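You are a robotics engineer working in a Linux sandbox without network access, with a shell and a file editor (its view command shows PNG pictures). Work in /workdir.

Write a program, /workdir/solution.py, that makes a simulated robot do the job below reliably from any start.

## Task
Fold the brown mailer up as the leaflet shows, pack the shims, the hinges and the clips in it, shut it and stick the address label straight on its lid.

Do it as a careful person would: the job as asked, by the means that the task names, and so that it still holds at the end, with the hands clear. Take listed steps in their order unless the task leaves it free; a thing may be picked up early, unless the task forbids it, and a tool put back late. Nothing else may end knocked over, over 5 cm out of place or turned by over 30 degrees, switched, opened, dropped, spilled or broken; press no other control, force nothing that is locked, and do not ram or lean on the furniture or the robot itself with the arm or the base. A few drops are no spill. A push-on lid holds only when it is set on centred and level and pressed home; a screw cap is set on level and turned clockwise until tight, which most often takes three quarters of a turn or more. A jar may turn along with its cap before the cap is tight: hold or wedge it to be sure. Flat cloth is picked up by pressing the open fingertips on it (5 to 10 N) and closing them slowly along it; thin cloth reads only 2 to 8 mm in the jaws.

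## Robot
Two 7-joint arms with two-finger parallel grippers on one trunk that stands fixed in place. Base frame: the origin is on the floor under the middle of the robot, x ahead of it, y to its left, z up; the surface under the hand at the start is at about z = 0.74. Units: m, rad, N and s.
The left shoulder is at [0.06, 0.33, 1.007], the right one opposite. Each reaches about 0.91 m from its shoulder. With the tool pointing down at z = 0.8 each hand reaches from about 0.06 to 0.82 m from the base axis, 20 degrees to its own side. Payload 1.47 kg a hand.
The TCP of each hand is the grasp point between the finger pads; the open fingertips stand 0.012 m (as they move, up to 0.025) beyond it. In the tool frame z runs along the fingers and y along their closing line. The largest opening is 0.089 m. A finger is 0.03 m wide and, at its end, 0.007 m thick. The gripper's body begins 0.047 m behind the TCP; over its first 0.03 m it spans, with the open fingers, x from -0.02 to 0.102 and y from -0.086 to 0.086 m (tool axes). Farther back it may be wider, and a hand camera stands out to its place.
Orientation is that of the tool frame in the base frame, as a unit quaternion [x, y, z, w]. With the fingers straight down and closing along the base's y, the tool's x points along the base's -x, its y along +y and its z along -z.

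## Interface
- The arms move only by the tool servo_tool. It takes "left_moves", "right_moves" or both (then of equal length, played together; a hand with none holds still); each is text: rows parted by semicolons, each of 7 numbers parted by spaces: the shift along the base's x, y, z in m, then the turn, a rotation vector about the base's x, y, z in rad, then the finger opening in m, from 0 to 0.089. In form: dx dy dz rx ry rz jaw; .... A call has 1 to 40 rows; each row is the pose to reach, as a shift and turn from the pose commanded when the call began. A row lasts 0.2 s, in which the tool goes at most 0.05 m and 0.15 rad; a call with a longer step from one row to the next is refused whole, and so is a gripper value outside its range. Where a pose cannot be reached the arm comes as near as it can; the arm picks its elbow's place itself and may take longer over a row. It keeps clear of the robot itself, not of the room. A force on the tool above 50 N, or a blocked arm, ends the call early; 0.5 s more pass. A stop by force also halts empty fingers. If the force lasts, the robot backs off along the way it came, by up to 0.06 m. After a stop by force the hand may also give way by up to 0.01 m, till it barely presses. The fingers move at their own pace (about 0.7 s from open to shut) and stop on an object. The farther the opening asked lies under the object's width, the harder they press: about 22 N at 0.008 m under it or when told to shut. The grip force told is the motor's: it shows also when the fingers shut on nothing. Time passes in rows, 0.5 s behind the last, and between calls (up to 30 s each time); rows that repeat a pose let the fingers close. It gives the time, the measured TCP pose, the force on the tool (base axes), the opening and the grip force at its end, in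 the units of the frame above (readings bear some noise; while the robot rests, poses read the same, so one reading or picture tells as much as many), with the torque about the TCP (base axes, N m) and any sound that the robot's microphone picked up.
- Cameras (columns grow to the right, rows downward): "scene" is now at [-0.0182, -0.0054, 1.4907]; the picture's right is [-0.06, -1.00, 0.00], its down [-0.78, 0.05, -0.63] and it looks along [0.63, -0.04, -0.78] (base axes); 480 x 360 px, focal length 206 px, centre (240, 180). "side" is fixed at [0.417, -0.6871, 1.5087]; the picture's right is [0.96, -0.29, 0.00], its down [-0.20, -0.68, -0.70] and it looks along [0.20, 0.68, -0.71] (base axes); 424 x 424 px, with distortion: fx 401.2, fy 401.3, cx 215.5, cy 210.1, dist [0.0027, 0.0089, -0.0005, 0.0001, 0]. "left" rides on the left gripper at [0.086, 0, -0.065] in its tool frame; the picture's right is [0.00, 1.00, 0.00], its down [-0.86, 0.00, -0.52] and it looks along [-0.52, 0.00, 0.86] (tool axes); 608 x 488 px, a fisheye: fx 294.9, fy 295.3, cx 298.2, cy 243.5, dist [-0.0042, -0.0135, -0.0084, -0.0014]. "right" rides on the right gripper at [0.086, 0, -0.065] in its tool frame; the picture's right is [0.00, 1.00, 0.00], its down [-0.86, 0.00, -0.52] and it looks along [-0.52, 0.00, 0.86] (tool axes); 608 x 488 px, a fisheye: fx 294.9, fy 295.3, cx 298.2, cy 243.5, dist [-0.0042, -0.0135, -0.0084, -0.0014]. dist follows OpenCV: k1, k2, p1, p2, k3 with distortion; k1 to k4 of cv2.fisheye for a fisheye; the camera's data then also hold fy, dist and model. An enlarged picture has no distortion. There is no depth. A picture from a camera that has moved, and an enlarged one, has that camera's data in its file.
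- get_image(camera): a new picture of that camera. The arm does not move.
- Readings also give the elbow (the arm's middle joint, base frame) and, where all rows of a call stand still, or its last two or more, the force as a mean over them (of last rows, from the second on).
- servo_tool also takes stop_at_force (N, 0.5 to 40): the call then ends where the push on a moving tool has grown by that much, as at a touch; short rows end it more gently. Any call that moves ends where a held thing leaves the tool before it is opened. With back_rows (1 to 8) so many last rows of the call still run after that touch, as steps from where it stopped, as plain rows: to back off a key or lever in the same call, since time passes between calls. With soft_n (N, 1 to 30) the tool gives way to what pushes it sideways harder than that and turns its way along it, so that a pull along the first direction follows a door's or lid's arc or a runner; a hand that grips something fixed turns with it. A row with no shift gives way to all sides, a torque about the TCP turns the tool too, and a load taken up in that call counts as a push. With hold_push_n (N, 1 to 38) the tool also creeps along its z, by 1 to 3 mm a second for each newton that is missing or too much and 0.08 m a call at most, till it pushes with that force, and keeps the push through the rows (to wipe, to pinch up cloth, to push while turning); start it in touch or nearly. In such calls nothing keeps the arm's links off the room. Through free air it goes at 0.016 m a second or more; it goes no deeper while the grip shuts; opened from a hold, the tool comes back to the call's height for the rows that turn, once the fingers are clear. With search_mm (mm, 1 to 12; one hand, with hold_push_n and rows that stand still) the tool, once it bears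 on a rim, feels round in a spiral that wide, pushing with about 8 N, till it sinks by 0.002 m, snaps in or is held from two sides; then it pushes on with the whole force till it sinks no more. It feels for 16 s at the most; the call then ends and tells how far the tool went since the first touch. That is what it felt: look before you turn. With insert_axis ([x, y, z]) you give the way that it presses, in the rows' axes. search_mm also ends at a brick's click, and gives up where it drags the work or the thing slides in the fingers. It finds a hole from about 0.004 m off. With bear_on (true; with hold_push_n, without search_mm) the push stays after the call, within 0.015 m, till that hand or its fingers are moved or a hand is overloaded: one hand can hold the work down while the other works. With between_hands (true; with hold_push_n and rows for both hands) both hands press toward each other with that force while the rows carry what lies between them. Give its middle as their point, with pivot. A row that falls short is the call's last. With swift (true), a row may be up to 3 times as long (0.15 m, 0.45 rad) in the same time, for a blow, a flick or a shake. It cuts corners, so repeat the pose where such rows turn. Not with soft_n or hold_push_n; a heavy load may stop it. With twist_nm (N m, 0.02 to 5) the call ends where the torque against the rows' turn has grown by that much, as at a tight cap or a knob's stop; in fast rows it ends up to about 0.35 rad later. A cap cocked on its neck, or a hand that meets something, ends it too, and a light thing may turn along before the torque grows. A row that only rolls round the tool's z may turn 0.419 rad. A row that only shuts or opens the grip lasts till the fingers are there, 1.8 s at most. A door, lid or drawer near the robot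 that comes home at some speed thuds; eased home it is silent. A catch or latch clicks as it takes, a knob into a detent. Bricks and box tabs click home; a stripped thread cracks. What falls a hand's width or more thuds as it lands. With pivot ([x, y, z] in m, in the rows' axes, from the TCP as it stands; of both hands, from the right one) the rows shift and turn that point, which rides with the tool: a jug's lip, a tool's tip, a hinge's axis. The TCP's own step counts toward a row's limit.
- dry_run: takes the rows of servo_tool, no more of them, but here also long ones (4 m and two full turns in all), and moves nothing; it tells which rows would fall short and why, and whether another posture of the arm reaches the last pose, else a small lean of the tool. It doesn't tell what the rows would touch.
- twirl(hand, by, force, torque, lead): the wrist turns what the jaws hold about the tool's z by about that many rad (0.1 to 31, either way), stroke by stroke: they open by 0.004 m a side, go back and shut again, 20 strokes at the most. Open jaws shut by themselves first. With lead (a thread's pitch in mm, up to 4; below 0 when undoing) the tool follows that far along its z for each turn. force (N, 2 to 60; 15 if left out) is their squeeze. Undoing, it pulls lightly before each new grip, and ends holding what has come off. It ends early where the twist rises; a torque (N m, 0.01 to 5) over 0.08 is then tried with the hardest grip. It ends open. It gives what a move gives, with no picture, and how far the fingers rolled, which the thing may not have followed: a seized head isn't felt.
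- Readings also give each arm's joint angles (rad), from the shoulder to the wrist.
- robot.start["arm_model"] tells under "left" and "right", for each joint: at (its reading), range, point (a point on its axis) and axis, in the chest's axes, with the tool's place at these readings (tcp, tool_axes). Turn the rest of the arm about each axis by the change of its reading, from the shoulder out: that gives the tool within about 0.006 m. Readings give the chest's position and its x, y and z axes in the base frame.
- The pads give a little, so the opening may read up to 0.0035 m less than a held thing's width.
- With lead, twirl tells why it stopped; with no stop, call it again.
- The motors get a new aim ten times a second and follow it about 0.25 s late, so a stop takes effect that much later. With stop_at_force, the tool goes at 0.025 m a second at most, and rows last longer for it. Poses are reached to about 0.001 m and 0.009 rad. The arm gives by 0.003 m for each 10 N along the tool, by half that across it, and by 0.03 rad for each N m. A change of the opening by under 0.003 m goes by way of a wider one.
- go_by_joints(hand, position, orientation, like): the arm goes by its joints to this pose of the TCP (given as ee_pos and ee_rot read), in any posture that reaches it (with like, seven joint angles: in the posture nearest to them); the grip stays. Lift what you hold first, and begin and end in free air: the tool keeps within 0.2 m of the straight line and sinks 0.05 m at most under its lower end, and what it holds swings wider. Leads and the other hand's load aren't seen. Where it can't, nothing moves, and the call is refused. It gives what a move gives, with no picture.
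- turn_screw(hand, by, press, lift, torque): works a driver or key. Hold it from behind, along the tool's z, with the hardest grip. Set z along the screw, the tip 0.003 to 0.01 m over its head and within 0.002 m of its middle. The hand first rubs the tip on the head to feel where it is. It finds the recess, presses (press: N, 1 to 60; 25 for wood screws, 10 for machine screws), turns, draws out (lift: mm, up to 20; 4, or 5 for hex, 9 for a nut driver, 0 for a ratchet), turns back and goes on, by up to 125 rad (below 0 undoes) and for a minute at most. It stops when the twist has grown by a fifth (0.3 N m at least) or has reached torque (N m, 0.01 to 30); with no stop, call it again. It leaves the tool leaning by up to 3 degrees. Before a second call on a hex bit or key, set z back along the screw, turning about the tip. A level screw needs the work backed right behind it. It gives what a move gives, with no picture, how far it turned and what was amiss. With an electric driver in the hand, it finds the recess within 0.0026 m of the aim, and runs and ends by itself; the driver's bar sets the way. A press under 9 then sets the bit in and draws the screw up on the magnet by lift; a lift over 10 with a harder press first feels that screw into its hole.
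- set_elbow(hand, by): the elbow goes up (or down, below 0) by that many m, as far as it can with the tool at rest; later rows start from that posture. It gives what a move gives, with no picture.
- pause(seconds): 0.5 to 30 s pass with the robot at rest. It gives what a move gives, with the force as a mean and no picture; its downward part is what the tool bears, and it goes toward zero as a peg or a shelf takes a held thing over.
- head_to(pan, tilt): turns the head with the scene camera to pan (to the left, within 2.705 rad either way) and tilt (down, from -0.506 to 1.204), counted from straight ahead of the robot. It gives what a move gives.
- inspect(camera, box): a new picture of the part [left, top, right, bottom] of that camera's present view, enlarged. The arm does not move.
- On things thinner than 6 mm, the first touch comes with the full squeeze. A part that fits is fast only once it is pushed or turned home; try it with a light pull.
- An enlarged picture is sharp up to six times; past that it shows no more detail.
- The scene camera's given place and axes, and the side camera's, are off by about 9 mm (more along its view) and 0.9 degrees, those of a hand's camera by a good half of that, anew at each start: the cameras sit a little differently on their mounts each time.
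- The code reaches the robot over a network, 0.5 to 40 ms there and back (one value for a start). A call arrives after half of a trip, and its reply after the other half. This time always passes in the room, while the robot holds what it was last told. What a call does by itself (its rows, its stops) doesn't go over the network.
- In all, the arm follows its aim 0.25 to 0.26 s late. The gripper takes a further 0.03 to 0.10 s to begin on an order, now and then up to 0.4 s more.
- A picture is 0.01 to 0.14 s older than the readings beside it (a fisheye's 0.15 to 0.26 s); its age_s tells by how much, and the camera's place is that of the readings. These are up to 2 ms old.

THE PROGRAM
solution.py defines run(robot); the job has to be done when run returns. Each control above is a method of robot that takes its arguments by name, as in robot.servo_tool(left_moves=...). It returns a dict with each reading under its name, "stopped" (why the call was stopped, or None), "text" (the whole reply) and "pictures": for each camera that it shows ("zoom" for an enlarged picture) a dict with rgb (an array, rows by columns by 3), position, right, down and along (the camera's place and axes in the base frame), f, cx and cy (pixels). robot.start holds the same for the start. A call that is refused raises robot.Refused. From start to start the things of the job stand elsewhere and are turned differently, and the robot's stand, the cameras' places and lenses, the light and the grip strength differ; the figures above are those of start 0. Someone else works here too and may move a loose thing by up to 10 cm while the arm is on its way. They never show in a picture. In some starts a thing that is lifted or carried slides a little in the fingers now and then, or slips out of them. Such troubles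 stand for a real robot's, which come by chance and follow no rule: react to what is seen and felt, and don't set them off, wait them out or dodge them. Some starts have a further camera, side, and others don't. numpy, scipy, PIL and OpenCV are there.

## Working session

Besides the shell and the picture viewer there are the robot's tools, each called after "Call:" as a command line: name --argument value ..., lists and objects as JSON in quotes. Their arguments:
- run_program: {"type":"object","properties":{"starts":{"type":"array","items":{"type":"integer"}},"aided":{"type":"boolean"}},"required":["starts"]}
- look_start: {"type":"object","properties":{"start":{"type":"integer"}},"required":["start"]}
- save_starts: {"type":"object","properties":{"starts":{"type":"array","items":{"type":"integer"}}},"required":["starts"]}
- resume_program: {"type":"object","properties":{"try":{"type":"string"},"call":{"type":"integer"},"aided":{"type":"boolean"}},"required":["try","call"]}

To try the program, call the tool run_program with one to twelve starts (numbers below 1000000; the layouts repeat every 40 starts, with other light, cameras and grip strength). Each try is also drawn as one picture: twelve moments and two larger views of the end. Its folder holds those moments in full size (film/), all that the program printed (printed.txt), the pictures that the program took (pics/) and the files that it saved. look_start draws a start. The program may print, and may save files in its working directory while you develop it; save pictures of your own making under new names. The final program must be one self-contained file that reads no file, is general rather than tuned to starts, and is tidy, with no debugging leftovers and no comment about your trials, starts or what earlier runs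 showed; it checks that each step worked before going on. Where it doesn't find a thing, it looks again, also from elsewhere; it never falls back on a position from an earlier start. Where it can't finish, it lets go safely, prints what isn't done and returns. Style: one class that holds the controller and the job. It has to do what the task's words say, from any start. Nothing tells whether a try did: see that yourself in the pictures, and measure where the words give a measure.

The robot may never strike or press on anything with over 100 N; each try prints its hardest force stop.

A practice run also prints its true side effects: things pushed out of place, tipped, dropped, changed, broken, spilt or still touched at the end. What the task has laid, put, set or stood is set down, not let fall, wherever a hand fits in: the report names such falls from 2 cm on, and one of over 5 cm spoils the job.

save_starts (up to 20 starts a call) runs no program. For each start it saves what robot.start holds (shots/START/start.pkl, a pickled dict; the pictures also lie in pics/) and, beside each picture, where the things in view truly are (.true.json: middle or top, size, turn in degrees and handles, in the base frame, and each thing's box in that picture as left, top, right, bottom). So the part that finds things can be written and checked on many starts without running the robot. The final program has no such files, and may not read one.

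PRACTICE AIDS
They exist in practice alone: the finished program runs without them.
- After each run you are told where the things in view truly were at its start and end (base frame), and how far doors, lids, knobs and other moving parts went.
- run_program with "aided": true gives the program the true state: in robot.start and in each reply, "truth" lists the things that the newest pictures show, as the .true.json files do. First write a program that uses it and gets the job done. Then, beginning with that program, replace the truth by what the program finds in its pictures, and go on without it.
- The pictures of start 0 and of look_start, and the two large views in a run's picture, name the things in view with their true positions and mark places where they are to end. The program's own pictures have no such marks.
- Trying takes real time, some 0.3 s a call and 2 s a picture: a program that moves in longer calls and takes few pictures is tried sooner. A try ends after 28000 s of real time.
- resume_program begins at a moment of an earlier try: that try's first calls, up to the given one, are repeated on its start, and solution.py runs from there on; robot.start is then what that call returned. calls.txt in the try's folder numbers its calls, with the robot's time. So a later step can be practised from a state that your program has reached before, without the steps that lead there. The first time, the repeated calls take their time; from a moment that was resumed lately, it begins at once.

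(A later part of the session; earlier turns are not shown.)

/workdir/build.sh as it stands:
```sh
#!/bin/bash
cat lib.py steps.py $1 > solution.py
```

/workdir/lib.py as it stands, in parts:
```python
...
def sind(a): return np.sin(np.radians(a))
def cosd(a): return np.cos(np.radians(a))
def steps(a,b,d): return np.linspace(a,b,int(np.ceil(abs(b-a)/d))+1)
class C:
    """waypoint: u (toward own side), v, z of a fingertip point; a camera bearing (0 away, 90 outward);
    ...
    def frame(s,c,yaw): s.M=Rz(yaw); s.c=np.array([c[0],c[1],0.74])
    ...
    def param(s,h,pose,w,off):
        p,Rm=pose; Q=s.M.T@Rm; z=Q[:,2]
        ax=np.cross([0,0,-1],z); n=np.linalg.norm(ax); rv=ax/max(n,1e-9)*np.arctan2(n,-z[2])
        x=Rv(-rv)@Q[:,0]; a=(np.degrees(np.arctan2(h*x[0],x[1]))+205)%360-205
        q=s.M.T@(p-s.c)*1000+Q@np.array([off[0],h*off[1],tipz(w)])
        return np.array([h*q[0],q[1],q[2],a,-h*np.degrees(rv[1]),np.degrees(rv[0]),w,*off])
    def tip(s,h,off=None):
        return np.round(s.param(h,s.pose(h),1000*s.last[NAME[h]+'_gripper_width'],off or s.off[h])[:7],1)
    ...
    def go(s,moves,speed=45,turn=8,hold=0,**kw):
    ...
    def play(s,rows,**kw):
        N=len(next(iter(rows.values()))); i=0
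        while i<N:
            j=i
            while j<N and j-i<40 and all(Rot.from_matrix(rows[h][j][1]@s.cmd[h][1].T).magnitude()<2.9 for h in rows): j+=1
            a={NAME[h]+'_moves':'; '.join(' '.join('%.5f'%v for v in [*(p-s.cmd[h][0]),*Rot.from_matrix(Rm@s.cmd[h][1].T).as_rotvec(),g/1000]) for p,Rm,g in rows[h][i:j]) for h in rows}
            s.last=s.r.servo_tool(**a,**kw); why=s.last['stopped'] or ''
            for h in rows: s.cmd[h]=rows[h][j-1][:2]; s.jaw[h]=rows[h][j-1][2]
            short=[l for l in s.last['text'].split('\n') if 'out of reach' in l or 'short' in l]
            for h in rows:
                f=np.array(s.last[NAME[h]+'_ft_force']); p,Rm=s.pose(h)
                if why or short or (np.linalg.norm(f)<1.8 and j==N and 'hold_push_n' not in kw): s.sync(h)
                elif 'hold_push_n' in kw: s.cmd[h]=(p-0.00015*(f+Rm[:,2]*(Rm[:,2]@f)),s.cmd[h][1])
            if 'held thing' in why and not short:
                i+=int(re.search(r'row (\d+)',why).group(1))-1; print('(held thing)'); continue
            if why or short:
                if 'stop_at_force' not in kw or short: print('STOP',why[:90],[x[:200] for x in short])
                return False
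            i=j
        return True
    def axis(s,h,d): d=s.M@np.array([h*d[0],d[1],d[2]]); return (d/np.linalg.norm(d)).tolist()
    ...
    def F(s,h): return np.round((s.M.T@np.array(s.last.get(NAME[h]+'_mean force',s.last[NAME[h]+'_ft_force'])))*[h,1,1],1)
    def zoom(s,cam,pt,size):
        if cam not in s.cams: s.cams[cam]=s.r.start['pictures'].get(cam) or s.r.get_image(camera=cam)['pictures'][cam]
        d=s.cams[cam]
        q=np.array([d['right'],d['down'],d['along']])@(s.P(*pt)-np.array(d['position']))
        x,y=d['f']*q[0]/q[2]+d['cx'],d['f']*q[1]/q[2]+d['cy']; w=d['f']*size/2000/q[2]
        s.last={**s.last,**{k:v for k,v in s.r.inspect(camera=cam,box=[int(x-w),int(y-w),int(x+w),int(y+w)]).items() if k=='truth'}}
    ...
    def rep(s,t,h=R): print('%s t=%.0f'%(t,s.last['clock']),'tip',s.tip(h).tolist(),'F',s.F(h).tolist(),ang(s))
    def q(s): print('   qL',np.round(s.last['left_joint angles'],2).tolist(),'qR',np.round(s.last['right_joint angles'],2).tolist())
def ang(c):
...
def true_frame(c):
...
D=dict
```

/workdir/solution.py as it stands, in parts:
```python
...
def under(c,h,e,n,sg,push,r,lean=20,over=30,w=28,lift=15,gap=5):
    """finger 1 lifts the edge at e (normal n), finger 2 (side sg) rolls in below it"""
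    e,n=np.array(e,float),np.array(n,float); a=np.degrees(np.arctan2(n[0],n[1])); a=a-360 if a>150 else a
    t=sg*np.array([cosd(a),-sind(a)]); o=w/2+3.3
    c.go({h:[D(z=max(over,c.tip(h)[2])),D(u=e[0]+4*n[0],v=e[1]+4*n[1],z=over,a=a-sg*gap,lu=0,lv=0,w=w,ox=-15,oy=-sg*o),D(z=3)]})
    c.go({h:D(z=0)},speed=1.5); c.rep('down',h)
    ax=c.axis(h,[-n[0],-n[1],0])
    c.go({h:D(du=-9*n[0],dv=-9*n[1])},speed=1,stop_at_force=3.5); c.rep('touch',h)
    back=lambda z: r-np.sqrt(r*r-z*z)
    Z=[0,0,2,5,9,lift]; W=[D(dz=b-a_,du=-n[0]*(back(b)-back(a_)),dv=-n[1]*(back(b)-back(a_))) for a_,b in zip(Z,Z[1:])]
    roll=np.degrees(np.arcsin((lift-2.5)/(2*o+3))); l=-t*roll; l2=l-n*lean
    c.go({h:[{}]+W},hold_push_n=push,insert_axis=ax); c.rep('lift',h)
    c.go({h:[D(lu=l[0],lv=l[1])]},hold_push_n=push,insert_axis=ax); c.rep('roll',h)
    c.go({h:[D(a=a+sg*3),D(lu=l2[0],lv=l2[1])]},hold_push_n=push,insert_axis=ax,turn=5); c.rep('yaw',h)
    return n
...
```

Call:
resume_program --try "020_start0" --call 2 --aided true

```text
start 0: the program ran to its end; ended at 55 s after 30 calls; force stops 1, the hardest at 50 N; side effects: parcel is still touched; picture: runs/022_start0/film.png
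truly, at the start (base frame, m): brown mailer middle [0.518, -0.03, 0.741], turned -86.0 degrees; shims middle [0.638, 0.327, 0.748], turned 102.0 degrees; brown mailer inside top [0.522, -0.029, 0.743], turned -86.0 degrees; hinges middle [0.754, 0.154, 0.748], turned -61.0 degrees; clips middle [0.505, 0.257, 0.748], turned -161.0 degrees; address label middle [0.646, -0.402, 0.815], turned -117.0 degrees; brown mailer left inner wall middle [0.501, 0.182, 0.741], turned to 0.0 degrees (shut 90.0, open 0.0); brown mailer left wall top middle [0.504, 0.144, 0.741], turned to 0.0 degrees (shut 90.0, open 0.0); brown mailer left outer wall middle [0.507, 0.104, 0.741], turned to -0.0 degrees (shut 90.0, open 0.0); brown mailer left front ear middle [0.419, 0.083, 0.741], turned to -0.0 degrees (shut 90.0, open 0.0); brown mailer right front ear middle [0.437, -0.156, 0.741], turned to -0.0 degrees (shut 90.0, open 0.0); brown mailer left back ear middle [0.598, 0.096, 0.741], turned to 0.0 degrees (shut 90.0, open 0.0); brown mailer right outer wall middle [0.528, -0.164, 0.741], turned to -0.0 degrees (shut 90.0, open 0.0); brown mailer right wall top middle [0.531, -0.203, 0.741], turned to 0.0 degrees (shut 90.0, open 0.0); brown mailer front wall middle [0.427, -0.037, 0.741], turned to 0.0 degrees (shut 90.0, open 0.0); brown mailer right inner wall middle [0.534, -0.242, 0.741], turned to 0.0 degrees (shut 90.0, open 0.0)
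truly, at the end (base frame, m): brown mailer middle [0.527, -0.031, 0.741], turned -84.0 degrees; shims middle [0.638, 0.327, 0.748], turned 102.0 degrees; brown mailer inside top [0.531, -0.031, 0.743], turned -84.0 degrees; hinges middle [0.754, 0.154, 0.748], turned -61.0 degrees; clips middle [0.505, 0.257, 0.748], turned -161.0 degrees; address label middle [0.646, -0.402, 0.815], turned -117.0 degrees; brown mailer front wall middle [0.436, -0.04, 0.741], turned to 0.0 degrees (shut 90.0, open 0.0); brown mailer back wall middle [0.618, -0.022, 0.742], turned to 0.0 degrees (shut 90.0, open 0.0); brown mailer right front ear middle [0.449, -0.159, 0.742], turned to 0.0 degrees (shut 90.0, open 0.0); brown mailer left outer wall middle [0.514, 0.103, 0.742], turned to 0.1 degrees (shut 90.0, open 0.0); brown mailer left back ear middle [0.605, 0.097, 0.742], turned to 0.0 degrees (shut 90.0, open 0.0); brown mailer left front ear middle [0.426, 0.079, 0.742], turned to 0.0 degrees (shut 90.0, open 0.0); brown mailer right outer wall middle [0.54, -0.165, 0.742], turned to 0.0 degrees (shut 90.0, open 0.0); brown mailer left wall top middle [0.51, 0.142, 0.742], turned to -0.0 degrees (shut 90.0, open 0.0); brown mailer right back ear middle [0.628, -0.142, 0.742], turned to 0.0 degrees (shut 90.0, open 0.0); brown mailer lid middle [0.707, -0.014, 0.742], turned to -0.0 degrees (shut 90.0, open 0.0)
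truly, parts that move: brown mailer left inner wall turns from 90 (shut) to 0 (open) degrees: 0 at the start, 0 to 0 on the way, 0 at the end; brown mailer left wall top turns from 90 (shut) to 0 (open) degrees: 0 at the start, -0.1 to 0 on the way, -0 at the end; brown mailer left outer wall turns from 90 (shut) to 0 (open) degrees: -0 at the start, -0 to 0.3 on the way, 0.1 at the end; brown mailer left front ear turns from 90 (shut) to 0 (open) degrees: -0 at the start, -0 to -0 on the way, 0 at the end; brown mailer right front ear turns from 90 (shut) to 0 (open) degrees: -0 at the start, -0 to -0 on the way, 0 at the end; brown mailer left back ear turns from 90 (shut) to 0 (open) degrees: 0 at the start, 0 to 0 on the way, 0 at the end; brown mailer right outer wall turns from 90 (shut) to 0 (open) degrees: -0 at the start, -0 to -0 on the way, 0 at the end; brown mailer right wall top turns from 90 (shut) to 0 (open) degrees: 0 at the start, 0 to 0 on the way, -0 at the end
STOP  ['right hand out of reach, approached as far as the arm can: row 4 (row 4: the arm is stretched; short by 0.012 m and 0.0 rad)']
down t=23 tip [106.9, 220.0, 3.1, 15.4, -0.2, 0.0, 28.4] F [-0.6, -0.7, 3.2] base(1,0,1 y-0 t0)
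touch t=24 tip [107.2, 219.0, 3.0, 15.4, -0.1, 0.0, 28.4] F [0.0, 0.4, 2.6] base(1,0,1 y-0 t0)
lift t=26 tip [104.7, 211.8, 14.7, 15.4, -0.0, -0.1, 28.4] F [-0.2, 0.3, 0.9] base(1,0,1 y-0 t0)
roll t=27 tip [101.3, 206.4, 16.2, 15.1, -18.5, 6.5, 28.4] F [-1.0, -0.5, 0.6] base(1,0,1 y-0 t0)
yaw t=28 tip [100.9, 199.4, 18.5, 22.4, -21.9, -2.7, 28.4] F [1.0, 1.4, 4.3] base(1,0,1 y-0 t0)
swing 27 t=30 tip [99.4, 175.9, 69.9, 22.3, -21.8, -3.0, 28.4] F [-1.1, 0.3, 1.3] base(1,0,1 y-0 t0)
swing 49 t=32 tip [100.3, 137.4, 113.1, 22.3, -21.9, -3.0, 28.4] F [0.5, -0.0, 0.1] base(1,0,1 y-0 t0)
swing 66 t=33 tip [99.7, 101.2, 137.8, 22.3, -21.9, -2.8, 28.4] F [-0.1, 0.2, 0.5] base(1,0,1 y-0 t0)
rel t=35 tip [199.7, 161.4, 98.1, 22.3, -21.9, -3.0, 28.4] F [0.2, -0.5, 0.2] base(1,0,1 y-0 t0)
down t=43 tip [34.0, -131.9, 0.2, -174.8, -0.0, -0.1, 28.4] F [0.4, -0.1, 0.5] base(1,0,1 y-0 t0)
touch t=45 tip [34.3, -128.3, 0.4, -174.8, -0.0, -0.1, 28.4] F [-0.1, 0.1, 0.4] base(1,0,1 y-0 t0)
STOP stopped in row 6 (left hand): the force on the tool passed its limit at 50 N (the readings []
lift t=47 tip [35.7, -120.1, 10.4, -175.1, 0.3, -0.9, 28.4] F [-0.1, -0.3, -0.2] base(2,6,1 y2 t0)
roll t=48 tip [37.5, -109.3, 13.7, -174.9, -19.5, 0.2, 28.9] F [2.4, -2.6, 7.0] base(2,7,1 y2 t0)
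yaw t=50 tip [37.3, -97.8, 11.2, -182.9, -19.4, 15.0, 30.0] F [2.3, -2.1, 3.9] base(1,8,1 y2 t0)
swing 36 t=51 tip [36.1, -82.0, 36.0, -182.9, -19.5, 15.0, 28.5] F [-0.4, -0.3, -0.6] base(1,8,1 y2 t0)
swing 60 t=52 tip [35.2, -60.5, 54.3, -183.0, -19.6, 15.1, 28.5] F [0.2, 0.8, -0.5] base(1,8,1 y2 t0)
swing 66 t=54 tip [35.1, -55.6, 56.8, -183.0, -19.6, 15.1, 28.5] F [-0.1, -0.2, -0.4] base(1,8,1 y2 t0)
rel t=55 tip [35.0, -105.9, 36.8, -183.0, -19.6, 15.1, 28.5] F [0.3, 0.3, -0.3] base(1,8,1 y2 t0)
   qL [0.58, 0.63, 0.06, 1.77, -0.07, 0.72, 2.34] qR [-0.72, 0.24, 1.17, 2.78, -0.16, -0.1, -2.71]
```

```bash
cd /workdir; cat runs/022_start0/calls.txt | tr '\n' ';' | sed 's/servo_tool//g'; cat > e1.py <<'EOF'
def run(robot):
    c=C(robot); true_frame(c); c.off[R]=(-15,17.3); c.jaw[R]=28
    def both(t): print(t,'R',c.tip(R)[:3].tolist(),c.F(R),'L',c.tip(L)[:3].tolist(),c.F(L),ang(c))
    both('start')
    c.go({R:[{},{},D(dz=2),D(dz=3,dv=.15),D(dz=4,dv=.4),D(dz=6,dv=1)]},hold_push_n=9,insert_axis=c.axis(R,[0,1,0])); both('push'); print(c.last['stopped']); print([l for l in c.last['text'].split('\n') if ':' not in l[:28] or 'still' in l or 'moment' in l])
EOF
./build.sh e1.py
```

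```text
1 4.2 s go_by_joints;2 7.9 s go_by_joints;3 11.6 s ;4 13.4 s ;5 14.5 s ;6 15.8 s ;7 17.4 s ;8 23.0 s ;9 24.2 s ;10 25.9 s ;11 27.1 s ;12 28.4 s ;13 28.4 s get_image;14 28.4 s inspect;15 30.5 s ;16 31.8 s ;17 33.1 s ;18 33.1 s inspect;19 34.8 s ;20 39.8 s ;21 40.5 s ;22 42.4 s ;23 43.3 s ;24 45.0 s ;25 46.9 s ;26 48.0 s ;27 49.5 s ;28 49.5 s inspect;29 50.9 s ;30 52.2 s ;31 53.7 s ;32 54.6 s ;
```

Call:
resume_program --try "022_start0" --call 24 --aided true

```text
start 0: the program ran to its end; ended at 46 s after 1 calls; force stops 1, the hardest at 50 N; side effects: parcel is still touched; picture: runs/023_start0/film.png
truly, at the start (base frame, m): brown mailer middle [0.518, -0.03, 0.741], turned -86.0 degrees; shims middle [0.638, 0.327, 0.748], turned 102.0 degrees; brown mailer inside top [0.522, -0.029, 0.743], turned -86.0 degrees; hinges middle [0.754, 0.154, 0.748], turned -61.0 degrees; clips middle [0.505, 0.257, 0.748], turned -161.0 degrees; address label middle [0.646, -0.402, 0.815], turned -117.0 degrees; brown mailer left inner wall middle [0.501, 0.182, 0.741], turned to 0.0 degrees (shut 90.0, open 0.0); brown mailer left wall top middle [0.504, 0.144, 0.741], turned to 0.0 degrees (shut 90.0, open 0.0); brown mailer left outer wall middle [0.507, 0.104, 0.741], turned to -0.0 degrees (shut 90.0, open 0.0); brown mailer left front ear middle [0.419, 0.083, 0.741], turned to -0.0 degrees (shut 90.0, open 0.0); brown mailer right front ear middle [0.437, -0.156, 0.741], turned to -0.0 degrees (shut 90.0, open 0.0); brown mailer left back ear middle [0.598, 0.096, 0.741], turned to 0.0 degrees (shut 90.0, open 0.0); brown mailer right outer wall middle [0.528, -0.164, 0.741], turned to -0.0 degrees (shut 90.0, open 0.0);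 brown mailer right wall top middle [0.531, -0.203, 0.741], turned to 0.0 degrees (shut 90.0, open 0.0); brown mailer front wall middle [0.427, -0.037, 0.741], turned to 0.0 degrees (shut 90.0, open 0.0); brown mailer right inner wall middle [0.534, -0.242, 0.741], turned to 0.0 degrees (shut 90.0, open 0.0)
truly, at the end (base frame, m): brown mailer middle [0.524, -0.032, 0.741], turned -85.0 degrees; shims middle [0.638, 0.327, 0.748], turned 102.0 degrees; brown mailer inside top [0.528, -0.031, 0.743], turned -85.0 degrees; hinges middle [0.754, 0.154, 0.748], turned -61.0 degrees; clips middle [0.505, 0.257, 0.748], turned -161.0 degrees; address label middle [0.646, -0.402, 0.815], turned -117.0 degrees; brown mailer front wall middle [0.434, -0.04, 0.742], turned to 0.7 degrees (shut 90.0, open 0.0); brown mailer back wall middle [0.616, -0.023, 0.742], turned to 0.0 degrees (shut 90.0, open 0.0); brown mailer right front ear middle [0.446, -0.159, 0.742], turned to 0.0 degrees (shut 90.0, open 0.0); brown mailer left outer wall middle [0.512, 0.102, 0.742], turned to 0.0 degrees (shut 90.0, open 0.0); brown mailer left back ear middle [0.603, 0.096, 0.742], turned to 0.0 degrees (shut 90.0, open 0.0); brown mailer left front ear middle [0.424, 0.079, 0.742], turned to 0.0 degrees (shut 90.0, open 0.0); brown mailer right outer wall middle [0.537, -0.166, 0.741], turned to 0.0 degrees (shut 90.0, open 0.0); brown mailer left wall top middle [0.509, 0.142, 0.742], turned to -0.0 degrees (shut 90.0, open 0.0); brown mailer right back ear middle [0.625, -0.143, 0.742], turned to 0.0 degrees (shut 90.0, open 0.0); brown mailer lid middle [0.705, -0.015, 0.742], turned to -0.1 degrees (shut 90.0, open 0.0)
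truly, parts that move: brown mailer left inner wall turns from 90 (shut) to 0 (open) degrees: 0 at the start, 0 to 0 on the way, 0 at the end; brown mailer left wall top turns from 90 (shut) to 0 (open) degrees: 0 at the start, 0 to 0 on the way, -0 at the end; brown mailer left outer wall turns from 90 (shut) to 0 (open) degrees: -0 at the start, -0 to -0 on the way, 0 at the end; brown mailer left front ear turns from 90 (shut) to 0 (open) degrees: -0 at the start, -0 to -0 on the way, 0 at the end; brown mailer right front ear turns from 90 (shut) to 0 (open) degrees: -0 at the start, -0 to -0 on the way, 0 at the end; brown mailer left back ear turns from 90 (shut) to 0 (open) degrees: 0 at the start, 0 to 0 on the way, 0 at the end; brown mailer right outer wall turns from 90 (shut) to 0 (open) degrees: -0 at the start, -0 to -0 on the way, 0 at the end; brown mailer right wall top turns from 90 (shut) to 0 (open) degrees: 0 at the start, 0 to 0 on the way, -0 at the end
start R [33.5, -130.6, 0.5] [ 0.2  0.1 -0.1] L [19.1, 12.1, 2.6] [ 5.  -3.7 19.8] base(-0,0,1 y-0 t0)
STOP stopped in row 6 (left hand): the force on the tool passed its limit at 50 N (the readings []
push R [35.0, -122.3, 3.3] [-0.2  0.2  0.6] L [17.5, 14.6, 3.2] [ 0.6 -0.4  4.1] base(1,5,1 y1 t0)
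stopped in row 6 (left hand): the force on the tool passed its limit at 50 N (the readings are from after the stop); the commanded pose is now the measured one
['left_moment: [0.02, 0.1, -0.01]', 'right_moment: [0.0, -0.01, -0.04]', "right joints allow a turn about the tool's z of: [5.585, -1.396]", 'stopped in row 6 (left hand): the force on the tool passed its limit at 50 N (the readings are from after the stop); the commanded pose is now the measured one']
```

```bash
cd /workdir
cat > steps.py <<'EOF'
def hold(c,h,F=25,over=30,**k):
    z=3+15*sind(abs(k.get('lu',0)))
    c.go({h:[D(z=max(c.tip(h)[2],over)),D(**k,ox=0,oy=0),D(z=z+3)]}); c.go({h:D(z=z-2)},speed=1.7)
    for i in range(3):
        f=c.F(h)
        if f[2]>0.85*F and np.hypot(f[0],f[1])<0.15*F: break
        c.go({h:D(dz=-0.22*(F-f[2]),du=0.25*f[0],dv=0.25*f[1])},speed=2)
        print('   hold',c.F(h),c.tip(h)[:3])
def touch(c,h,n,most=9):
    f0=c.F(h)[:2]@n
    for i in range(int(most/1.3)):
        c.go({h:D(du=-(1.3 if i else 3)*n[0],dv=-(1.3 if i else 3)*n[1])},speed=1.5)
        if c.F(h)[:2]@n-f0>2.2: return True
def under(c,h,e,n,sg,push,r,lean=20,over=30,w=28,lift=15,gap=5):
    """finger 1 lifts the edge at e (normal n), finger 2 (side sg) rolls in below it"""
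    e,n=np.array(e,float),np.array(n,float); a=np.degrees(np.arctan2(n[0],n[1])); a=a-360 if a>150 else a
    t=sg*np.array([cosd(a),-sind(a)]); o=w/2+3.3
    c.go({h:[D(z=max(over,c.tip(h)[2])),D(u=e[0]+3*n[0],v=e[1]+3*n[1],z=over,a=a-sg*gap,lu=0,lv=0,w=w,ox=-15,oy=-sg*o),D(z=3)]})
    c.go({h:D(z=0.1)},speed=1.5); c.rep('down',h)
    ax=c.axis(h,[-n[0],-n[1],0])
    touch(c,h,n); c.rep('touch',h)
    back=lambda z: r-np.sqrt(r*r-z*z)
    Z=[0,0,2,5,9,lift]; W=[D(dz=b-a_,du=-n[0]*(back(b)-back(a_)),dv=-n[1]*(back(b)-back(a_))) for a_,b in zip(Z,Z[1:])]
    roll=np.degrees(np.arcsin((lift-2.5)/(2*o+3))); l=-t*roll; l2=l-n*lean
    c.go({h:[{}]+W},hold_push_n=push,insert_axis=ax); c.rep('lift',h)
    c.go({h:[D(lu=l[0],lv=l[1])]},hold_push_n=push,insert_axis=ax); c.rep('roll',h)
    c.go({h:[D(a=a+sg*3),D(lu=l2[0],lv=l2[1])]},hold_push_n=push,insert_axis=ax,turn=5); c.rep('yaw',h)
    return n
def swing(c,h,d,r,z0,to,bias,**kw):
    """raise the edge on an arc; d: unit direction from the crease to the edge"""
    t0=np.degrees(np.arcsin(z0/r)); T=steps(t0,to,6); W=[]
    for a,b in zip(T,T[1:]):
        ra,rb=[r-bias*min(1,(x-t0)/30) for x in (a,b)]
        W.append(D(du=d[0]*(rb*cosd(b)-ra*cosd(a)),dv=d[1]*(rb*cosd(b)-ra*cosd(a)),dz=rb*sind(b)-ra*sind(a)))
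    for k in range(0,len(W),4): c.go({h:W[k:k+4]},**kw); c.rep('swing %.0f'%T[min(k+4,len(W))],h)
EOF
cat > e1.py <<'EOF'
def run(robot):
    c=C(robot); true_frame(c)
    p=[D(u=200,v=62,z=40,a=0,w=0,ox=-15),D(z=3)]
    c.go({L:p,R:p}); c.go({L:D(z=0.3),R:D(z=0.3)},speed=1.5)
    c.go({L:D(v=51-28),R:D(v=51-28)},speed=8); c.go({L:[D(dv=5),D(z=40)],R:[D(dv=5),D(z=40)]}); c.rep('pulled'); true_frame(c)
    c.go({L:D(u=20,v=10,z=40,a=90,w=50,ox=0),R:D(u=170,v=160,z=60,a=20,w=28)})
    hold(c,L,28,u=20,v=10,over=12); true_frame(c)
    under(c,R,(102,223.4),(0.334,0.942),1,5,165,lean=5); c.zoom('side',(120,210,20),200)
    swing(c,R,(0,1),160,15,66,8); c.zoom('side',(60,100,100),400)
    c.go({R:[D(dv=60,dz=-40),D(du=100)]}); c.rep('rel')
    c.go({R:[D(u=260,v=20,z=100,a=-60,lu=0,lv=0),D(u=150,v=-130,z=60,a=-150)]})
    under(c,R,(35,-127.3),(0,-1),-1,7,72,lean=0,lift=12); c.zoom('side',(50,-120,20),200)
    swing(c,R,(0,-1),72,12,56,0,hold_push_n=7,insert_axis=c.axis(R,[0,1,0]))
    c.go({R:D(dv=-50,dz=-20)}); c.rep('rel'); c.q()
EOF
./build.sh e1.py
```

```text
(no output)
```

Call:
resume_program --try "022_start0" --call 2 --aided true

```text
start 0: the program ran to its end; ended at 56 s after 38 calls; force stops 0; side effects: parcel is still touched; picture: runs/024_start0/film.png
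truly, at the start (base frame, m): brown mailer middle [0.518, -0.03, 0.741], turned -86.0 degrees; shims middle [0.638, 0.327, 0.748], turned 102.0 degrees; brown mailer inside top [0.522, -0.029, 0.743], turned -86.0 degrees; hinges middle [0.754, 0.154, 0.748], turned -61.0 degrees; clips middle [0.505, 0.257, 0.748], turned -161.0 degrees; address label middle [0.646, -0.402, 0.815], turned -117.0 degrees; brown mailer left inner wall middle [0.501, 0.182, 0.741], turned to 0.0 degrees (shut 90.0, open 0.0); brown mailer left wall top middle [0.504, 0.144, 0.741], turned to 0.0 degrees (shut 90.0, open 0.0); brown mailer left outer wall middle [0.507, 0.104, 0.741], turned to -0.0 degrees (shut 90.0, open 0.0); brown mailer left front ear middle [0.419, 0.083, 0.741], turned to -0.0 degrees (shut 90.0, open 0.0); brown mailer right front ear middle [0.437, -0.156, 0.741], turned to -0.0 degrees (shut 90.0, open 0.0); brown mailer left back ear middle [0.598, 0.096, 0.741], turned to 0.0 degrees (shut 90.0, open 0.0); brown mailer right outer wall middle [0.528, -0.164, 0.741], turned to -0.0 degrees (shut 90.0, open 0.0); brown mailer right wall top middle [0.531, -0.203, 0.741], turned to 0.0 degrees (shut 90.0, open 0.0); brown mailer front wall middle [0.427, -0.037, 0.741], turned to 0.0 degrees (shut 90.0, open 0.0); brown mailer right inner wall middle [0.534, -0.242, 0.741], turned to 0.0 degrees (shut 90.0, open 0.0)
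truly, at the end (base frame, m): brown mailer middle [0.493, -0.033, 0.741], turned -85.0 degrees; shims middle [0.638, 0.327, 0.748], turned 102.0 degrees; brown mailer inside top [0.497, -0.033, 0.743], turned -85.0 degrees; hinges middle [0.754, 0.154, 0.748], turned -61.0 degrees; clips middle [0.505, 0.257, 0.748], turned -161.0 degrees; address label middle [0.646, -0.402, 0.815], turned -117.0 degrees; brown mailer front wall middle [0.402, -0.041, 0.741], turned to 0.0 degrees (shut 90.0, open 0.0); brown mailer back wall middle [0.584, -0.025, 0.743], turned to 2.0 degrees (shut 90.0, open 0.0); brown mailer right front ear middle [0.414, -0.16, 0.742], turned to 0.1 degrees (shut 90.0, open 0.0); brown mailer left outer wall middle [0.481, 0.101, 0.742], turned to 0.3 degrees (shut 90.0, open 0.0); brown mailer left back ear middle [0.573, 0.094, 0.743], turned to 0.2 degrees (shut 90.0, open 0.0); brown mailer left front ear middle [0.393, 0.078, 0.742], turned to 0.0 degrees (shut 90.0, open 0.0); brown mailer right outer wall middle [0.505, -0.167, 0.742], turned to 0.1 degrees (shut 90.0, open 0.0); brown mailer left wall top middle [0.478, 0.14, 0.742], turned to -0.0 degrees (shut 90.0, open 0.0); brown mailer right back ear middle [0.593, -0.145, 0.743], turned to 0.1 degrees (shut 90.0, open 0.0); brown mailer lid middle [0.674, -0.018, 0.75], turned to 4.4 degrees (shut 90.0, open 0.0)
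truly, parts that move: brown mailer left inner wall turns from 90 (shut) to 0 (open) degrees: 0 at the start, 0 to 0 on the way, 0 at the end; brown mailer left wall top turns from 90 (shut) to 0 (open) degrees: 0 at the start, 0 to 0 on the way, -0 at the end; brown mailer left outer wall turns from 90 (shut) to 0 (open) degrees: -0 at the start, -0 to 0.3 on the way, 0.3 at the end; brown mailer left front ear turns from 90 (shut) to 0 (open) degrees: -0 at the start, -0 to -0 on the way, 0 at the end; brown mailer right front ear turns from 90 (shut) to 0 (open) degrees: -0 at the start, -0 to 0.1 on the way, 0.1 at the end; brown mailer left back ear turns from 90 (shut) to 0 (open) degrees: 0 at the start, 0 to 0.2 on the way, 0.2 at the end; brown mailer right outer wall turns from 90 (shut) to 0 (open) degrees: -0 at the start, -0 to 0.1 on the way, 0.1 at the end; brown mailer right wall top turns from 90 (shut) to 0 (open) degrees: 0 at the start, 0 to 0 on the way, -0 at the end
pulled t=14 tip [200.6, 29.2, 41.3, 0.2, 0.1, 0.1, 0.0] F [1.5, 0.4, 0.4] base(-0,-29,2 y-0 t0)
   hold [ 2.2 -2.5 12.3] [19.1 11.1  3.1]
   hold [ 3.2 -4.2 17. ] [19.  11.3  2.9]
   hold [ 3.8 -4.1 20.2] [19.  11.2  2.8]
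down t=25 tip [103.4, 225.8, 0.5, 14.1, -0.2, 0.0, 27.6] F [0.5, 0.1, 0.3] base(-0,-0,1 y-0 t0)
touch t=27 tip [102.7, 222.8, 1.0, 14.3, -0.2, 0.4, 27.6] F [0.4, 5.5, 0.0] base(-0,-0,1 y-0 t0)
lift t=29 tip [102.8, 222.1, 16.0, 14.3, -0.2, 0.5, 27.6] F [0.1, 5.3, 0.2] base(1,-0,1 y-0 t0) Rliwi=2 B=4 li=2
roll t=30 tip [103.3, 221.9, 15.5, 14.6, -18.1, 6.8, 27.5] F [1.8, 0.9, -0.7] base(1,-0,1 y-0 t0) B=3 li=3
yaw t=31 tip [103.6, 222.9, 16.4, 22.7, -19.7, 2.1, 27.9] F [1.8, 4.5, 0.1] base(1,-0,1 y-0 t0) Rliwi=3 B=3 li=3
swing 27 t=32 tip [103.8, 201.7, 73.8, 22.7, -19.8, 2.4, 27.7] F [1.5, 7.0, 2.1] base(1,-1,1 y-0 t0) Rliwi=19 B=13 li=16
swing 49 t=34 tip [102.3, 160.7, 114.8, 22.8, -19.8, 1.8, 27.9] F [0.1, 0.5, -0.7] base(1,-1,1 y-0 t0) Rliwi=20 li=4
swing 66 t=36 tip [101.9, 122.9, 138.8, 22.7, -19.8, 1.9, 27.9] F [-0.4, -0.2, -0.1] base(1,-1,1 y-0 t0) Rliwi=20 li=4
rel t=38 tip [200.7, 183.5, 99.4, 22.8, -19.8, 1.8, 27.9] F [0.5, -0.8, 0.5] base(1,-0,1 y-0 t0) Rliwi=20 li=4
down t=47 tip [34.6, -130.8, -0.6, -175.1, -0.5, -0.2, 27.9] F [-0.4, -0.3, -0.5] base(1,-0,1 y-0 t0) li=4
touch t=49 tip [35.1, -128.1, -0.3, -175.2, -0.4, -0.3, 27.4] F [0.3, -4.2, 2.0] base(1,-0,1 y-0 t0) li=4
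lift t=50 tip [36.0, -123.7, 10.8, -175.3, -0.0, -0.5, 27.4] F [0.6, -4.0, -1.8] base(1,3,1 y1 t0) F=8 B=2 li=4
roll t=51 tip [34.7, -119.6, 12.2, -175.3, -14.3, 0.2, 27.9] F [-0.6, 0.6, 1.1] base(1,4,1 y1 t0) B=2 li=4
yaw t=52 tip [34.5, -113.0, 12.4, -183.2, -14.2, 0.4, 27.9] F [0.9, 0.4, -0.5] base(1,4,1 y1 t0) B=2 li=4
swing 33 t=54 tip [34.9, -91.3, 39.1, -183.1, -14.2, 0.4, 27.9] F [-0.2, -0.5, 0.7] base(1,4,1 y1 t0) B=2
swing 56 t=55 tip [34.4, -59.1, 59.4, -183.2, -14.2, 0.4, 27.9] F [0.1, 0.1, 0.4] base(1,4,1 y1 t0) B=2
rel t=56 tip [34.4, -109.0, 39.2, -183.1, -14.2, 0.5, 27.9] F [-0.6, -0.5, -1.5] base(1,4,1 y1 t0) B=2 li=4
   qL [0.87, 0.58, -0.22, 1.89, 0.18, 0.68, 2.2] qR [-0.89, 0.06, 1.47, 2.64, 0.4, 0.4, -3.06]
```

```bash
cd /workdir; python3 - <<'EOF'
s=open('steps.py').read()
a=s.index('def hold'); b=s.index('def touch')
s='''def hold(c,h,F=25,over=30,side=(0,0),**k):
    z=3+15*sind(abs(k.get('lu',0)))
    c.go({h:[D(z=max(c.tip(h)[2],over)),D(**k,ox=0,oy=0),D(z=z+3)]}); c.go({h:D(z=z-2)},speed=1.7)
    lean_on(c,h,F,side)
def lean_on(c,h,F,side=(0,0)):
    for i in range(4):
        f=c.F(h); e=f[:2]-side
        if abs(f[2]-F)<0.15*F and np.hypot(*e)<0.1*F: break
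        c.go({h:D(dz=-0.3*(F-f[2]),du=0.5*e[0],dv=0.5*e[1])},speed=3)
        print('   hold',c.F(h),c.tip(h)[:3],np.round(c.param(h,c.cmd[h],c.jaw[h],(0,0))[:3],1))
'''+s[b:]
s=s.replace("""    c.go({h:[{}]+W},hold_push_n=push,insert_axis=ax); c.rep('lift',h)
    c.go({h:[D(lu=l[0],lv=l[1])]},hold_push_n=push,insert_axis=ax); c.rep('roll',h)
    c.go({h:[D(a=a+sg*3),D(lu=l2[0],lv=l2[1])]},hold_push_n=push,insert_axis=ax,turn=5); c.rep('yaw',h)
""","""    for k,z in zip(W,Z[1:]): k.update(lu=l[0]*max(0,z-2.5)/(lift-2.5),lv=l[1]*max(0,z-2.5)/(lift-2.5))
    c.go({h:{}},hold=2,hold_push_n=push,insert_axis=ax); c.rep('push',h)
    c.go({h:W+[D(a=a+sg*3),D(lu=l2[0],lv=l2[1])]},hold_push_n=push,insert_axis=ax,turn=5); c.rep('yaw',h)
""").replace("Z=[0,0,2,5,9,lift]","Z=[0,2,4,7,lift]")
open('steps.py','w').write(s)
EOF
cat > e1.py <<'EOF'
def run(robot):
    c=C(robot); true_frame(c)
    c.go({L:D(u=20,v=10,z=40,a=90,w=50,ox=0),R:D(u=170,v=160,z=60,a=20,w=16)})
    hold(c,L,25,u=20,v=10,over=12); true_frame(c)
    under(c,R,(96,225.5),(0.334,0.942),1,4,168,lean=5,w=16,lift=13,gap=7)
    swing(c,R,(0,1),163,13,45,0,hold_push_n=3.5,insert_axis=c.axis(R,[-0.2,-1,0])); c.zoom('side',(60,100,100),400)
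    swing(c,R,(0,1),158,158*sind(45),70,3)
    c.go({R:[D(dv=90,dz=-70),D(du=100)]}); c.rep('rel')
    c.go({R:[D(u=260,v=20,z=100,a=-60,lu=0,lv=0),D(u=150,v=-130,z=60,a=-150)]})
    lean_on(c,L,30,(0,4))
    under(c,R,(35,-127.3),(0,-1),-1,9,72,lean=0,lift=10,w=28); c.zoom('side',(50,-120,20),200); c.rep('L',L)
    swing(c,R,(0,-1),72,10,60,0,hold_push_n=7,insert_axis=c.axis(R,[0,1,0]))
    c.go({R:D(dv=-50,dz=-20)}); c.rep('rel'); c.q()
EOF
./build.sh e1.py; cat runs/024_start0/calls.txt | head -8 | tr '\n' ';' | sed 's/servo_tool//g'
```

```text
1 4.2 s go_by_joints;2 7.9 s go_by_joints;3 10.2 s ;4 11.1 s ;5 12.8 s ;6 13.8 s ;7 16.7 s ;8 18.0 s ;
```

Call:
resume_program --try "024_start0" --call 6 --aided true

```text
start 0: the program ran to its end; ended at 60 s after 37 calls; force stops 0; side effects: parcel is still touched; picture: runs/025_start0/film.png
truly, at the start (base frame, m): brown mailer middle [0.518, -0.03, 0.741], turned -86.0 degrees; shims middle [0.638, 0.327, 0.748], turned 102.0 degrees; brown mailer inside top [0.522, -0.029, 0.743], turned -86.0 degrees; hinges middle [0.754, 0.154, 0.748], turned -61.0 degrees; clips middle [0.505, 0.257, 0.748], turned -161.0 degrees; address label middle [0.646, -0.402, 0.815], turned -117.0 degrees; brown mailer left inner wall middle [0.501, 0.182, 0.741], turned to 0.0 degrees (shut 90.0, open 0.0); brown mailer left wall top middle [0.504, 0.144, 0.741], turned to 0.0 degrees (shut 90.0, open 0.0); brown mailer left outer wall middle [0.507, 0.104, 0.741], turned to -0.0 degrees (shut 90.0, open 0.0); brown mailer left front ear middle [0.419, 0.083, 0.741], turned to -0.0 degrees (shut 90.0, open 0.0); brown mailer right front ear middle [0.437, -0.156, 0.741], turned to -0.0 degrees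 (shut 90.0, open 0.0); brown mailer left back ear middle [0.598, 0.096, 0.741], turned to 0.0 degrees (shut 90.0, open 0.0); brown mailer right outer wall middle [0.528, -0.164, 0.741], turned to -0.0 degrees (shut 90.0, open 0.0); brown mailer right wall top middle [0.531, -0.203, 0.741], turned to 0.0 degrees (shut 90.0, open 0.0); brown mailer front wall middle [0.427, -0.037, 0.741], turned to 0.0 degrees (shut 90.0, open 0.0); brown mailer right inner wall middle [0.534, -0.242, 0.741], turned to 0.0 degrees (shut 90.0, open 0.0)
truly, at the end (base frame, m): brown mailer middle [0.49, -0.032, 0.741], turned -85.0 degrees; shims middle [0.638, 0.327, 0.748], turned 102.0 degrees; brown mailer inside top [0.494, -0.032, 0.743], turned -85.0 degrees; hinges middle [0.754, 0.154, 0.748], turned -61.0 degrees; clips middle [0.505, 0.257, 0.748], turned -161.0 degrees; address label middle [0.646, -0.402, 0.815], turned -117.0 degrees; brown mailer back wall middle [0.581, -0.024, 0.742], turned to 0.9 degrees (shut 90.0, open 0.0); brown mailer front wall middle [0.402, -0.04, 0.756], turned to 24.0 degrees (shut 90.0, open 0.0); brown mailer right front ear middle [0.414, -0.159, 0.756], turned to 0.1 degrees (shut 90.0, open 0.0); brown mailer left outer wall middle [0.478, 0.102, 0.741], turned to 0.0 degrees (shut 90.0, open 0.0); brown mailer left back ear middle [0.569, 0.095, 0.742], turned to 0.0 degrees (shut 90.0, open 0.0); brown mailer left front ear middle [0.393, 0.079, 0.756], turned to 0.0 degrees (shut 90.0, open 0.0); brown mailer left wall top middle [0.475, 0.141, 0.742], turned to -0.0 degrees (shut 90.0, open 0.0); brown mailer right outer wall middle [0.502, -0.166, 0.742], turned to 0.2 degrees (shut 90.0, open 0.0); brown mailer right back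 ear middle [0.59, -0.144, 0.742], turned to 0.0 degrees (shut 90.0, open 0.0); brown mailer lid middle [0.671, -0.017, 0.742], turned to -1.4 degrees (shut 90.0, open 0.0)
truly, parts that move: brown mailer left inner wall turns from 90 (shut) to 0 (open) degrees: 0 at the start, 0 to 0 on the way, 0 at the end; brown mailer left wall top turns from 90 (shut) to 0 (open) degrees: 0 at the start, 0 to 0 on the way, -0 at the end; brown mailer left outer wall turns from 90 (shut) to 0 (open) degrees: -0 at the start, -0 to -0 on the way, 0 at the end; brown mailer left front ear turns from 90 (shut) to 0 (open) degrees: -0 at the start, -0 to -0 on the way, 0 at the end; brown mailer right front ear turns from 90 (shut) to 0 (open) degrees: -0 at the start, -0 to 0.1 on the way, 0.1 at the end; brown mailer left back ear turns from 90 (shut) to 0 (open) degrees: 0 at the start, 0 to 0 on the way, 0 at the end; brown mailer right outer wall turns from 90 (shut) to 0 (open) degrees: -0 at the start, -0 to 0.2 on the way, 0.2 at the end; brown mailer right wall top turns from 90 (shut) to 0 (open) degrees: 0 at the start, 0 to 0 on the way, -0 at the end
   hold [ 3.3 -1.7 13.8] [19.7 11.4  2.7] [19.7  9.3 -5.6]
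   hold [ 3.2 -2.4 18.9] [19.9 11.3  2.5] [21.4  8.5 -9. ]
   hold [ 1.1 -2.5 19.9] [19.9 10.9  2.5] [ 23.    7.3 -10.8]
   hold [ 0.9 -2.5 21. ] [19.7 10.5  2.5] [ 23.5   6.  -12.3]
down t=26 tip [96.8, 228.6, 0.9, 12.9, -0.2, -0.1, 16.1] F [0.5, 0.6, 0.6] base(-0,0,1 y-0 t0)
touch t=28 tip [96.2, 225.6, 2.2, 13.1, -0.2, 0.4, 16.1] F [0.6, 4.8, 0.4] base(-0,0,1 y-0 t0)
push t=29 tip [96.3, 225.5, 2.2, 13.1, -0.2, 0.4, 16.1] F [-0.2, 5.0, -0.3] base(-0,0,1 y-0 t0)
yaw t=32 tip [96.9, 225.5, 13.9, 22.4, -24.2, 3.7, 15.5] F [0.7, 5.4, 0.8] base(-0,0,1 y-0 t0) Rliwi=2 B=3 li=2
swing 28 t=33 tip [96.5, 211.4, 75.4, 22.4, -24.1, 3.5, 16.0] F [0.5, -0.1, -1.0] base(-0,0,1 y-0 t0)
swing 45 t=34 tip [96.2, 178.5, 115.0, 22.5, -24.1, 3.6, 16.0] F [-0.9, -0.8, -1.1] base(-0,0,1 y-0 t0)
swing 65 t=36 tip [96.3, 133.0, 145.4, 22.5, -24.2, 3.6, 16.0] F [0.1, 0.1, 0.3] base(-0,0,1 y-0 t0)
swing 70 t=36 tip [95.7, 120.3, 148.6, 22.5, -24.1, 3.6, 16.0] F [-0.3, -0.4, -0.1] base(-0,0,1 y-0 t0)
rel t=39 tip [194.6, 211.0, 80.0, 22.3, -24.6, 3.4, 16.0] F [0.8, 0.4, -0.2] base(-0,0,1 y-0 t0)
   hold [ 1.  -0.6 24.7] [20.   8.9  2.2] [ 24.    2.6 -14.9]
   hold [ 1.7  0.5 26.4] [20.   8.5  2.2] [ 24.5   0.3 -16.5]
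   hold [-0.2  2.1 28. ] [19.7  8.4  2.3] [ 25.3  -1.4 -17.5]
down t=51 tip [36.7, -131.0, -0.3, -174.9, -0.2, -0.4, 28.0] F [0.4, 0.8, -0.5] base(-0,0,1 y-0 t0)
touch t=52 tip [35.8, -128.0, -1.2, -175.0, -0.2, -0.4, 28.0] F [-0.4, -2.0, -0.1] base(-0,0,1 y-0 t0)
push t=54 tip [35.7, -127.6, -1.0, -175.4, -0.1, -0.9, 27.6] F [-0.2, -8.2, 3.7] base(-0,0,1 y-0 t0)
yaw t=56 tip [36.9, -127.0, 6.3, -182.8, -11.5, -1.0, 28.2] F [-0.2, -6.8, -0.4] base(-0,1,1 y1 t0) F=6
L t=56 tip [19.7, 8.8, 2.2, 90.7, -0.8, 1.8, 53.8] F [-0.3, 2.7, 25.6] base(-0,1,1 y1 t0) F=6
swing 31 t=57 tip [37.1, -118.6, 34.1, -182.8, -11.6, -0.6, 28.2] F [0.3, -5.1, -2.0] base(-0,1,1 y1 t0) F=29
swing 54 t=58 tip [36.5, -103.3, 55.5, -182.9, -11.6, -0.5, 28.2] F [0.7, -3.6, -1.5] base(-0,1,1 y1 t0) F=49
swing 60 t=59 tip [36.4, -96.9, 60.5, -182.9, -11.5, -0.5, 28.2] F [0.3, -4.4, 1.1] base(-0,1,1 y1 t0) F=56
rel t=60 tip [36.3, -144.4, 40.6, -182.8, -11.4, 0.0, 28.2] F [-0.6, 0.6, 0.5] base(-0,1,1 y1 t0) F=24
   qL [0.88, 0.56, -0.23, 1.93, 0.18, 0.64, 2.2] qR [0.06, -0.1, 0.61, 2.72, 0.53, 0.45, -3.07]
```

```bash
cd /workdir
python3 - <<'EOF'
s=open('steps.py').read()
s=s.replace("c.go({h:D(du=-(1.3 if i else 3)*n[0],dv=-(1.3 if i else 3)*n[1])},speed=1.5)","c.go({h:D(du=-(1.3 if i else 2)*n[0],dv=-(1.3 if i else 2)*n[1],z=0.1)},speed=1.5)")
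s=s.replace("u=e[0]+3*n[0],v=e[1]+3*n[1]","u=e[0]+4*n[0],v=e[1]+4*n[1]")
s=s.replace("        print('   hold',c.F(h),c.tip(h)[:3],np.round(c.param(h,c.cmd[h],c.jaw[h],(0,0))[:3],1))\n","    print('   hold',i,c.F(h),c.tip(h)[:3],np.round(c.param(h,c.cmd[h],c.jaw[h],(0,0))[:3],1))\n")
s=s.replace("dz=-0.3*(F-f[2]),du=0.5*e[0],dv=0.5*e[1]","dz=-0.6*(F-f[2]),du=0.9*e[0],dv=0.9*e[1]").replace("speed=3)","speed=5)")
open('steps.py','w').write(s)
EOF
cat > e1.py <<'EOF'
def run(robot):
    c=C(robot); true_frame(c)
    p=[D(u=200,v=62,z=40,a=0,w=0,ox=-15),D(z=3)]
    c.go({L:p,R:p}); c.go({L:D(z=0.3),R:D(z=0.3)},speed=1.5)
    c.go({L:D(v=51),R:D(v=51)},speed=8)
    c.frame((0.48,-0.03),np.radians(-98)); p=D(u=200,v=51,a=0)
    c.go({L:p,R:p},speed=8); c.go({L:[D(dv=5),D(z=40)],R:[D(dv=5),D(z=40)]}); c.rep('pulled'); true_frame(c)
    c.go({L:D(u=20,v=10,z=40,a=90,w=50,ox=0),R:D(u=150,v=200,z=60,a=90,w=16)})
    hold(c,L,25,u=20,v=10,over=12); true_frame(c)
    under(c,R,(82.5,268),(1,0),1,3.5,1e4,lean=15,w=16,lift=13,gap=7); c.zoom('side',(90,250,20),200)
    c.go({R:[D(ox=-15,oy=11.3),D(du=-4,lu=-40,lv=10,a=110,dz=2),D(u=68,dz=3)]}); c.rep('ramp'); c.zoom('side',(90,250,20),200)
    r=190
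    def at(t): return D(v=55.5+r*cosd(t)+12*sind(t),z=r*sind(t)-12*cosd(t))
    for T in ((14,22,30),(38,46,54),(62,70)): c.go({R:[at(t) for t in T]}); c.rep('sw %d'%T[-1])
    c.zoom('side',(60,120,150),400)
    c.go({R:[at(t) for t in (55,40,28)]+[D(du=60)]}); c.rep('rel'); c.q()
EOF
./build.sh e1.py
```

```text
(no output)
```

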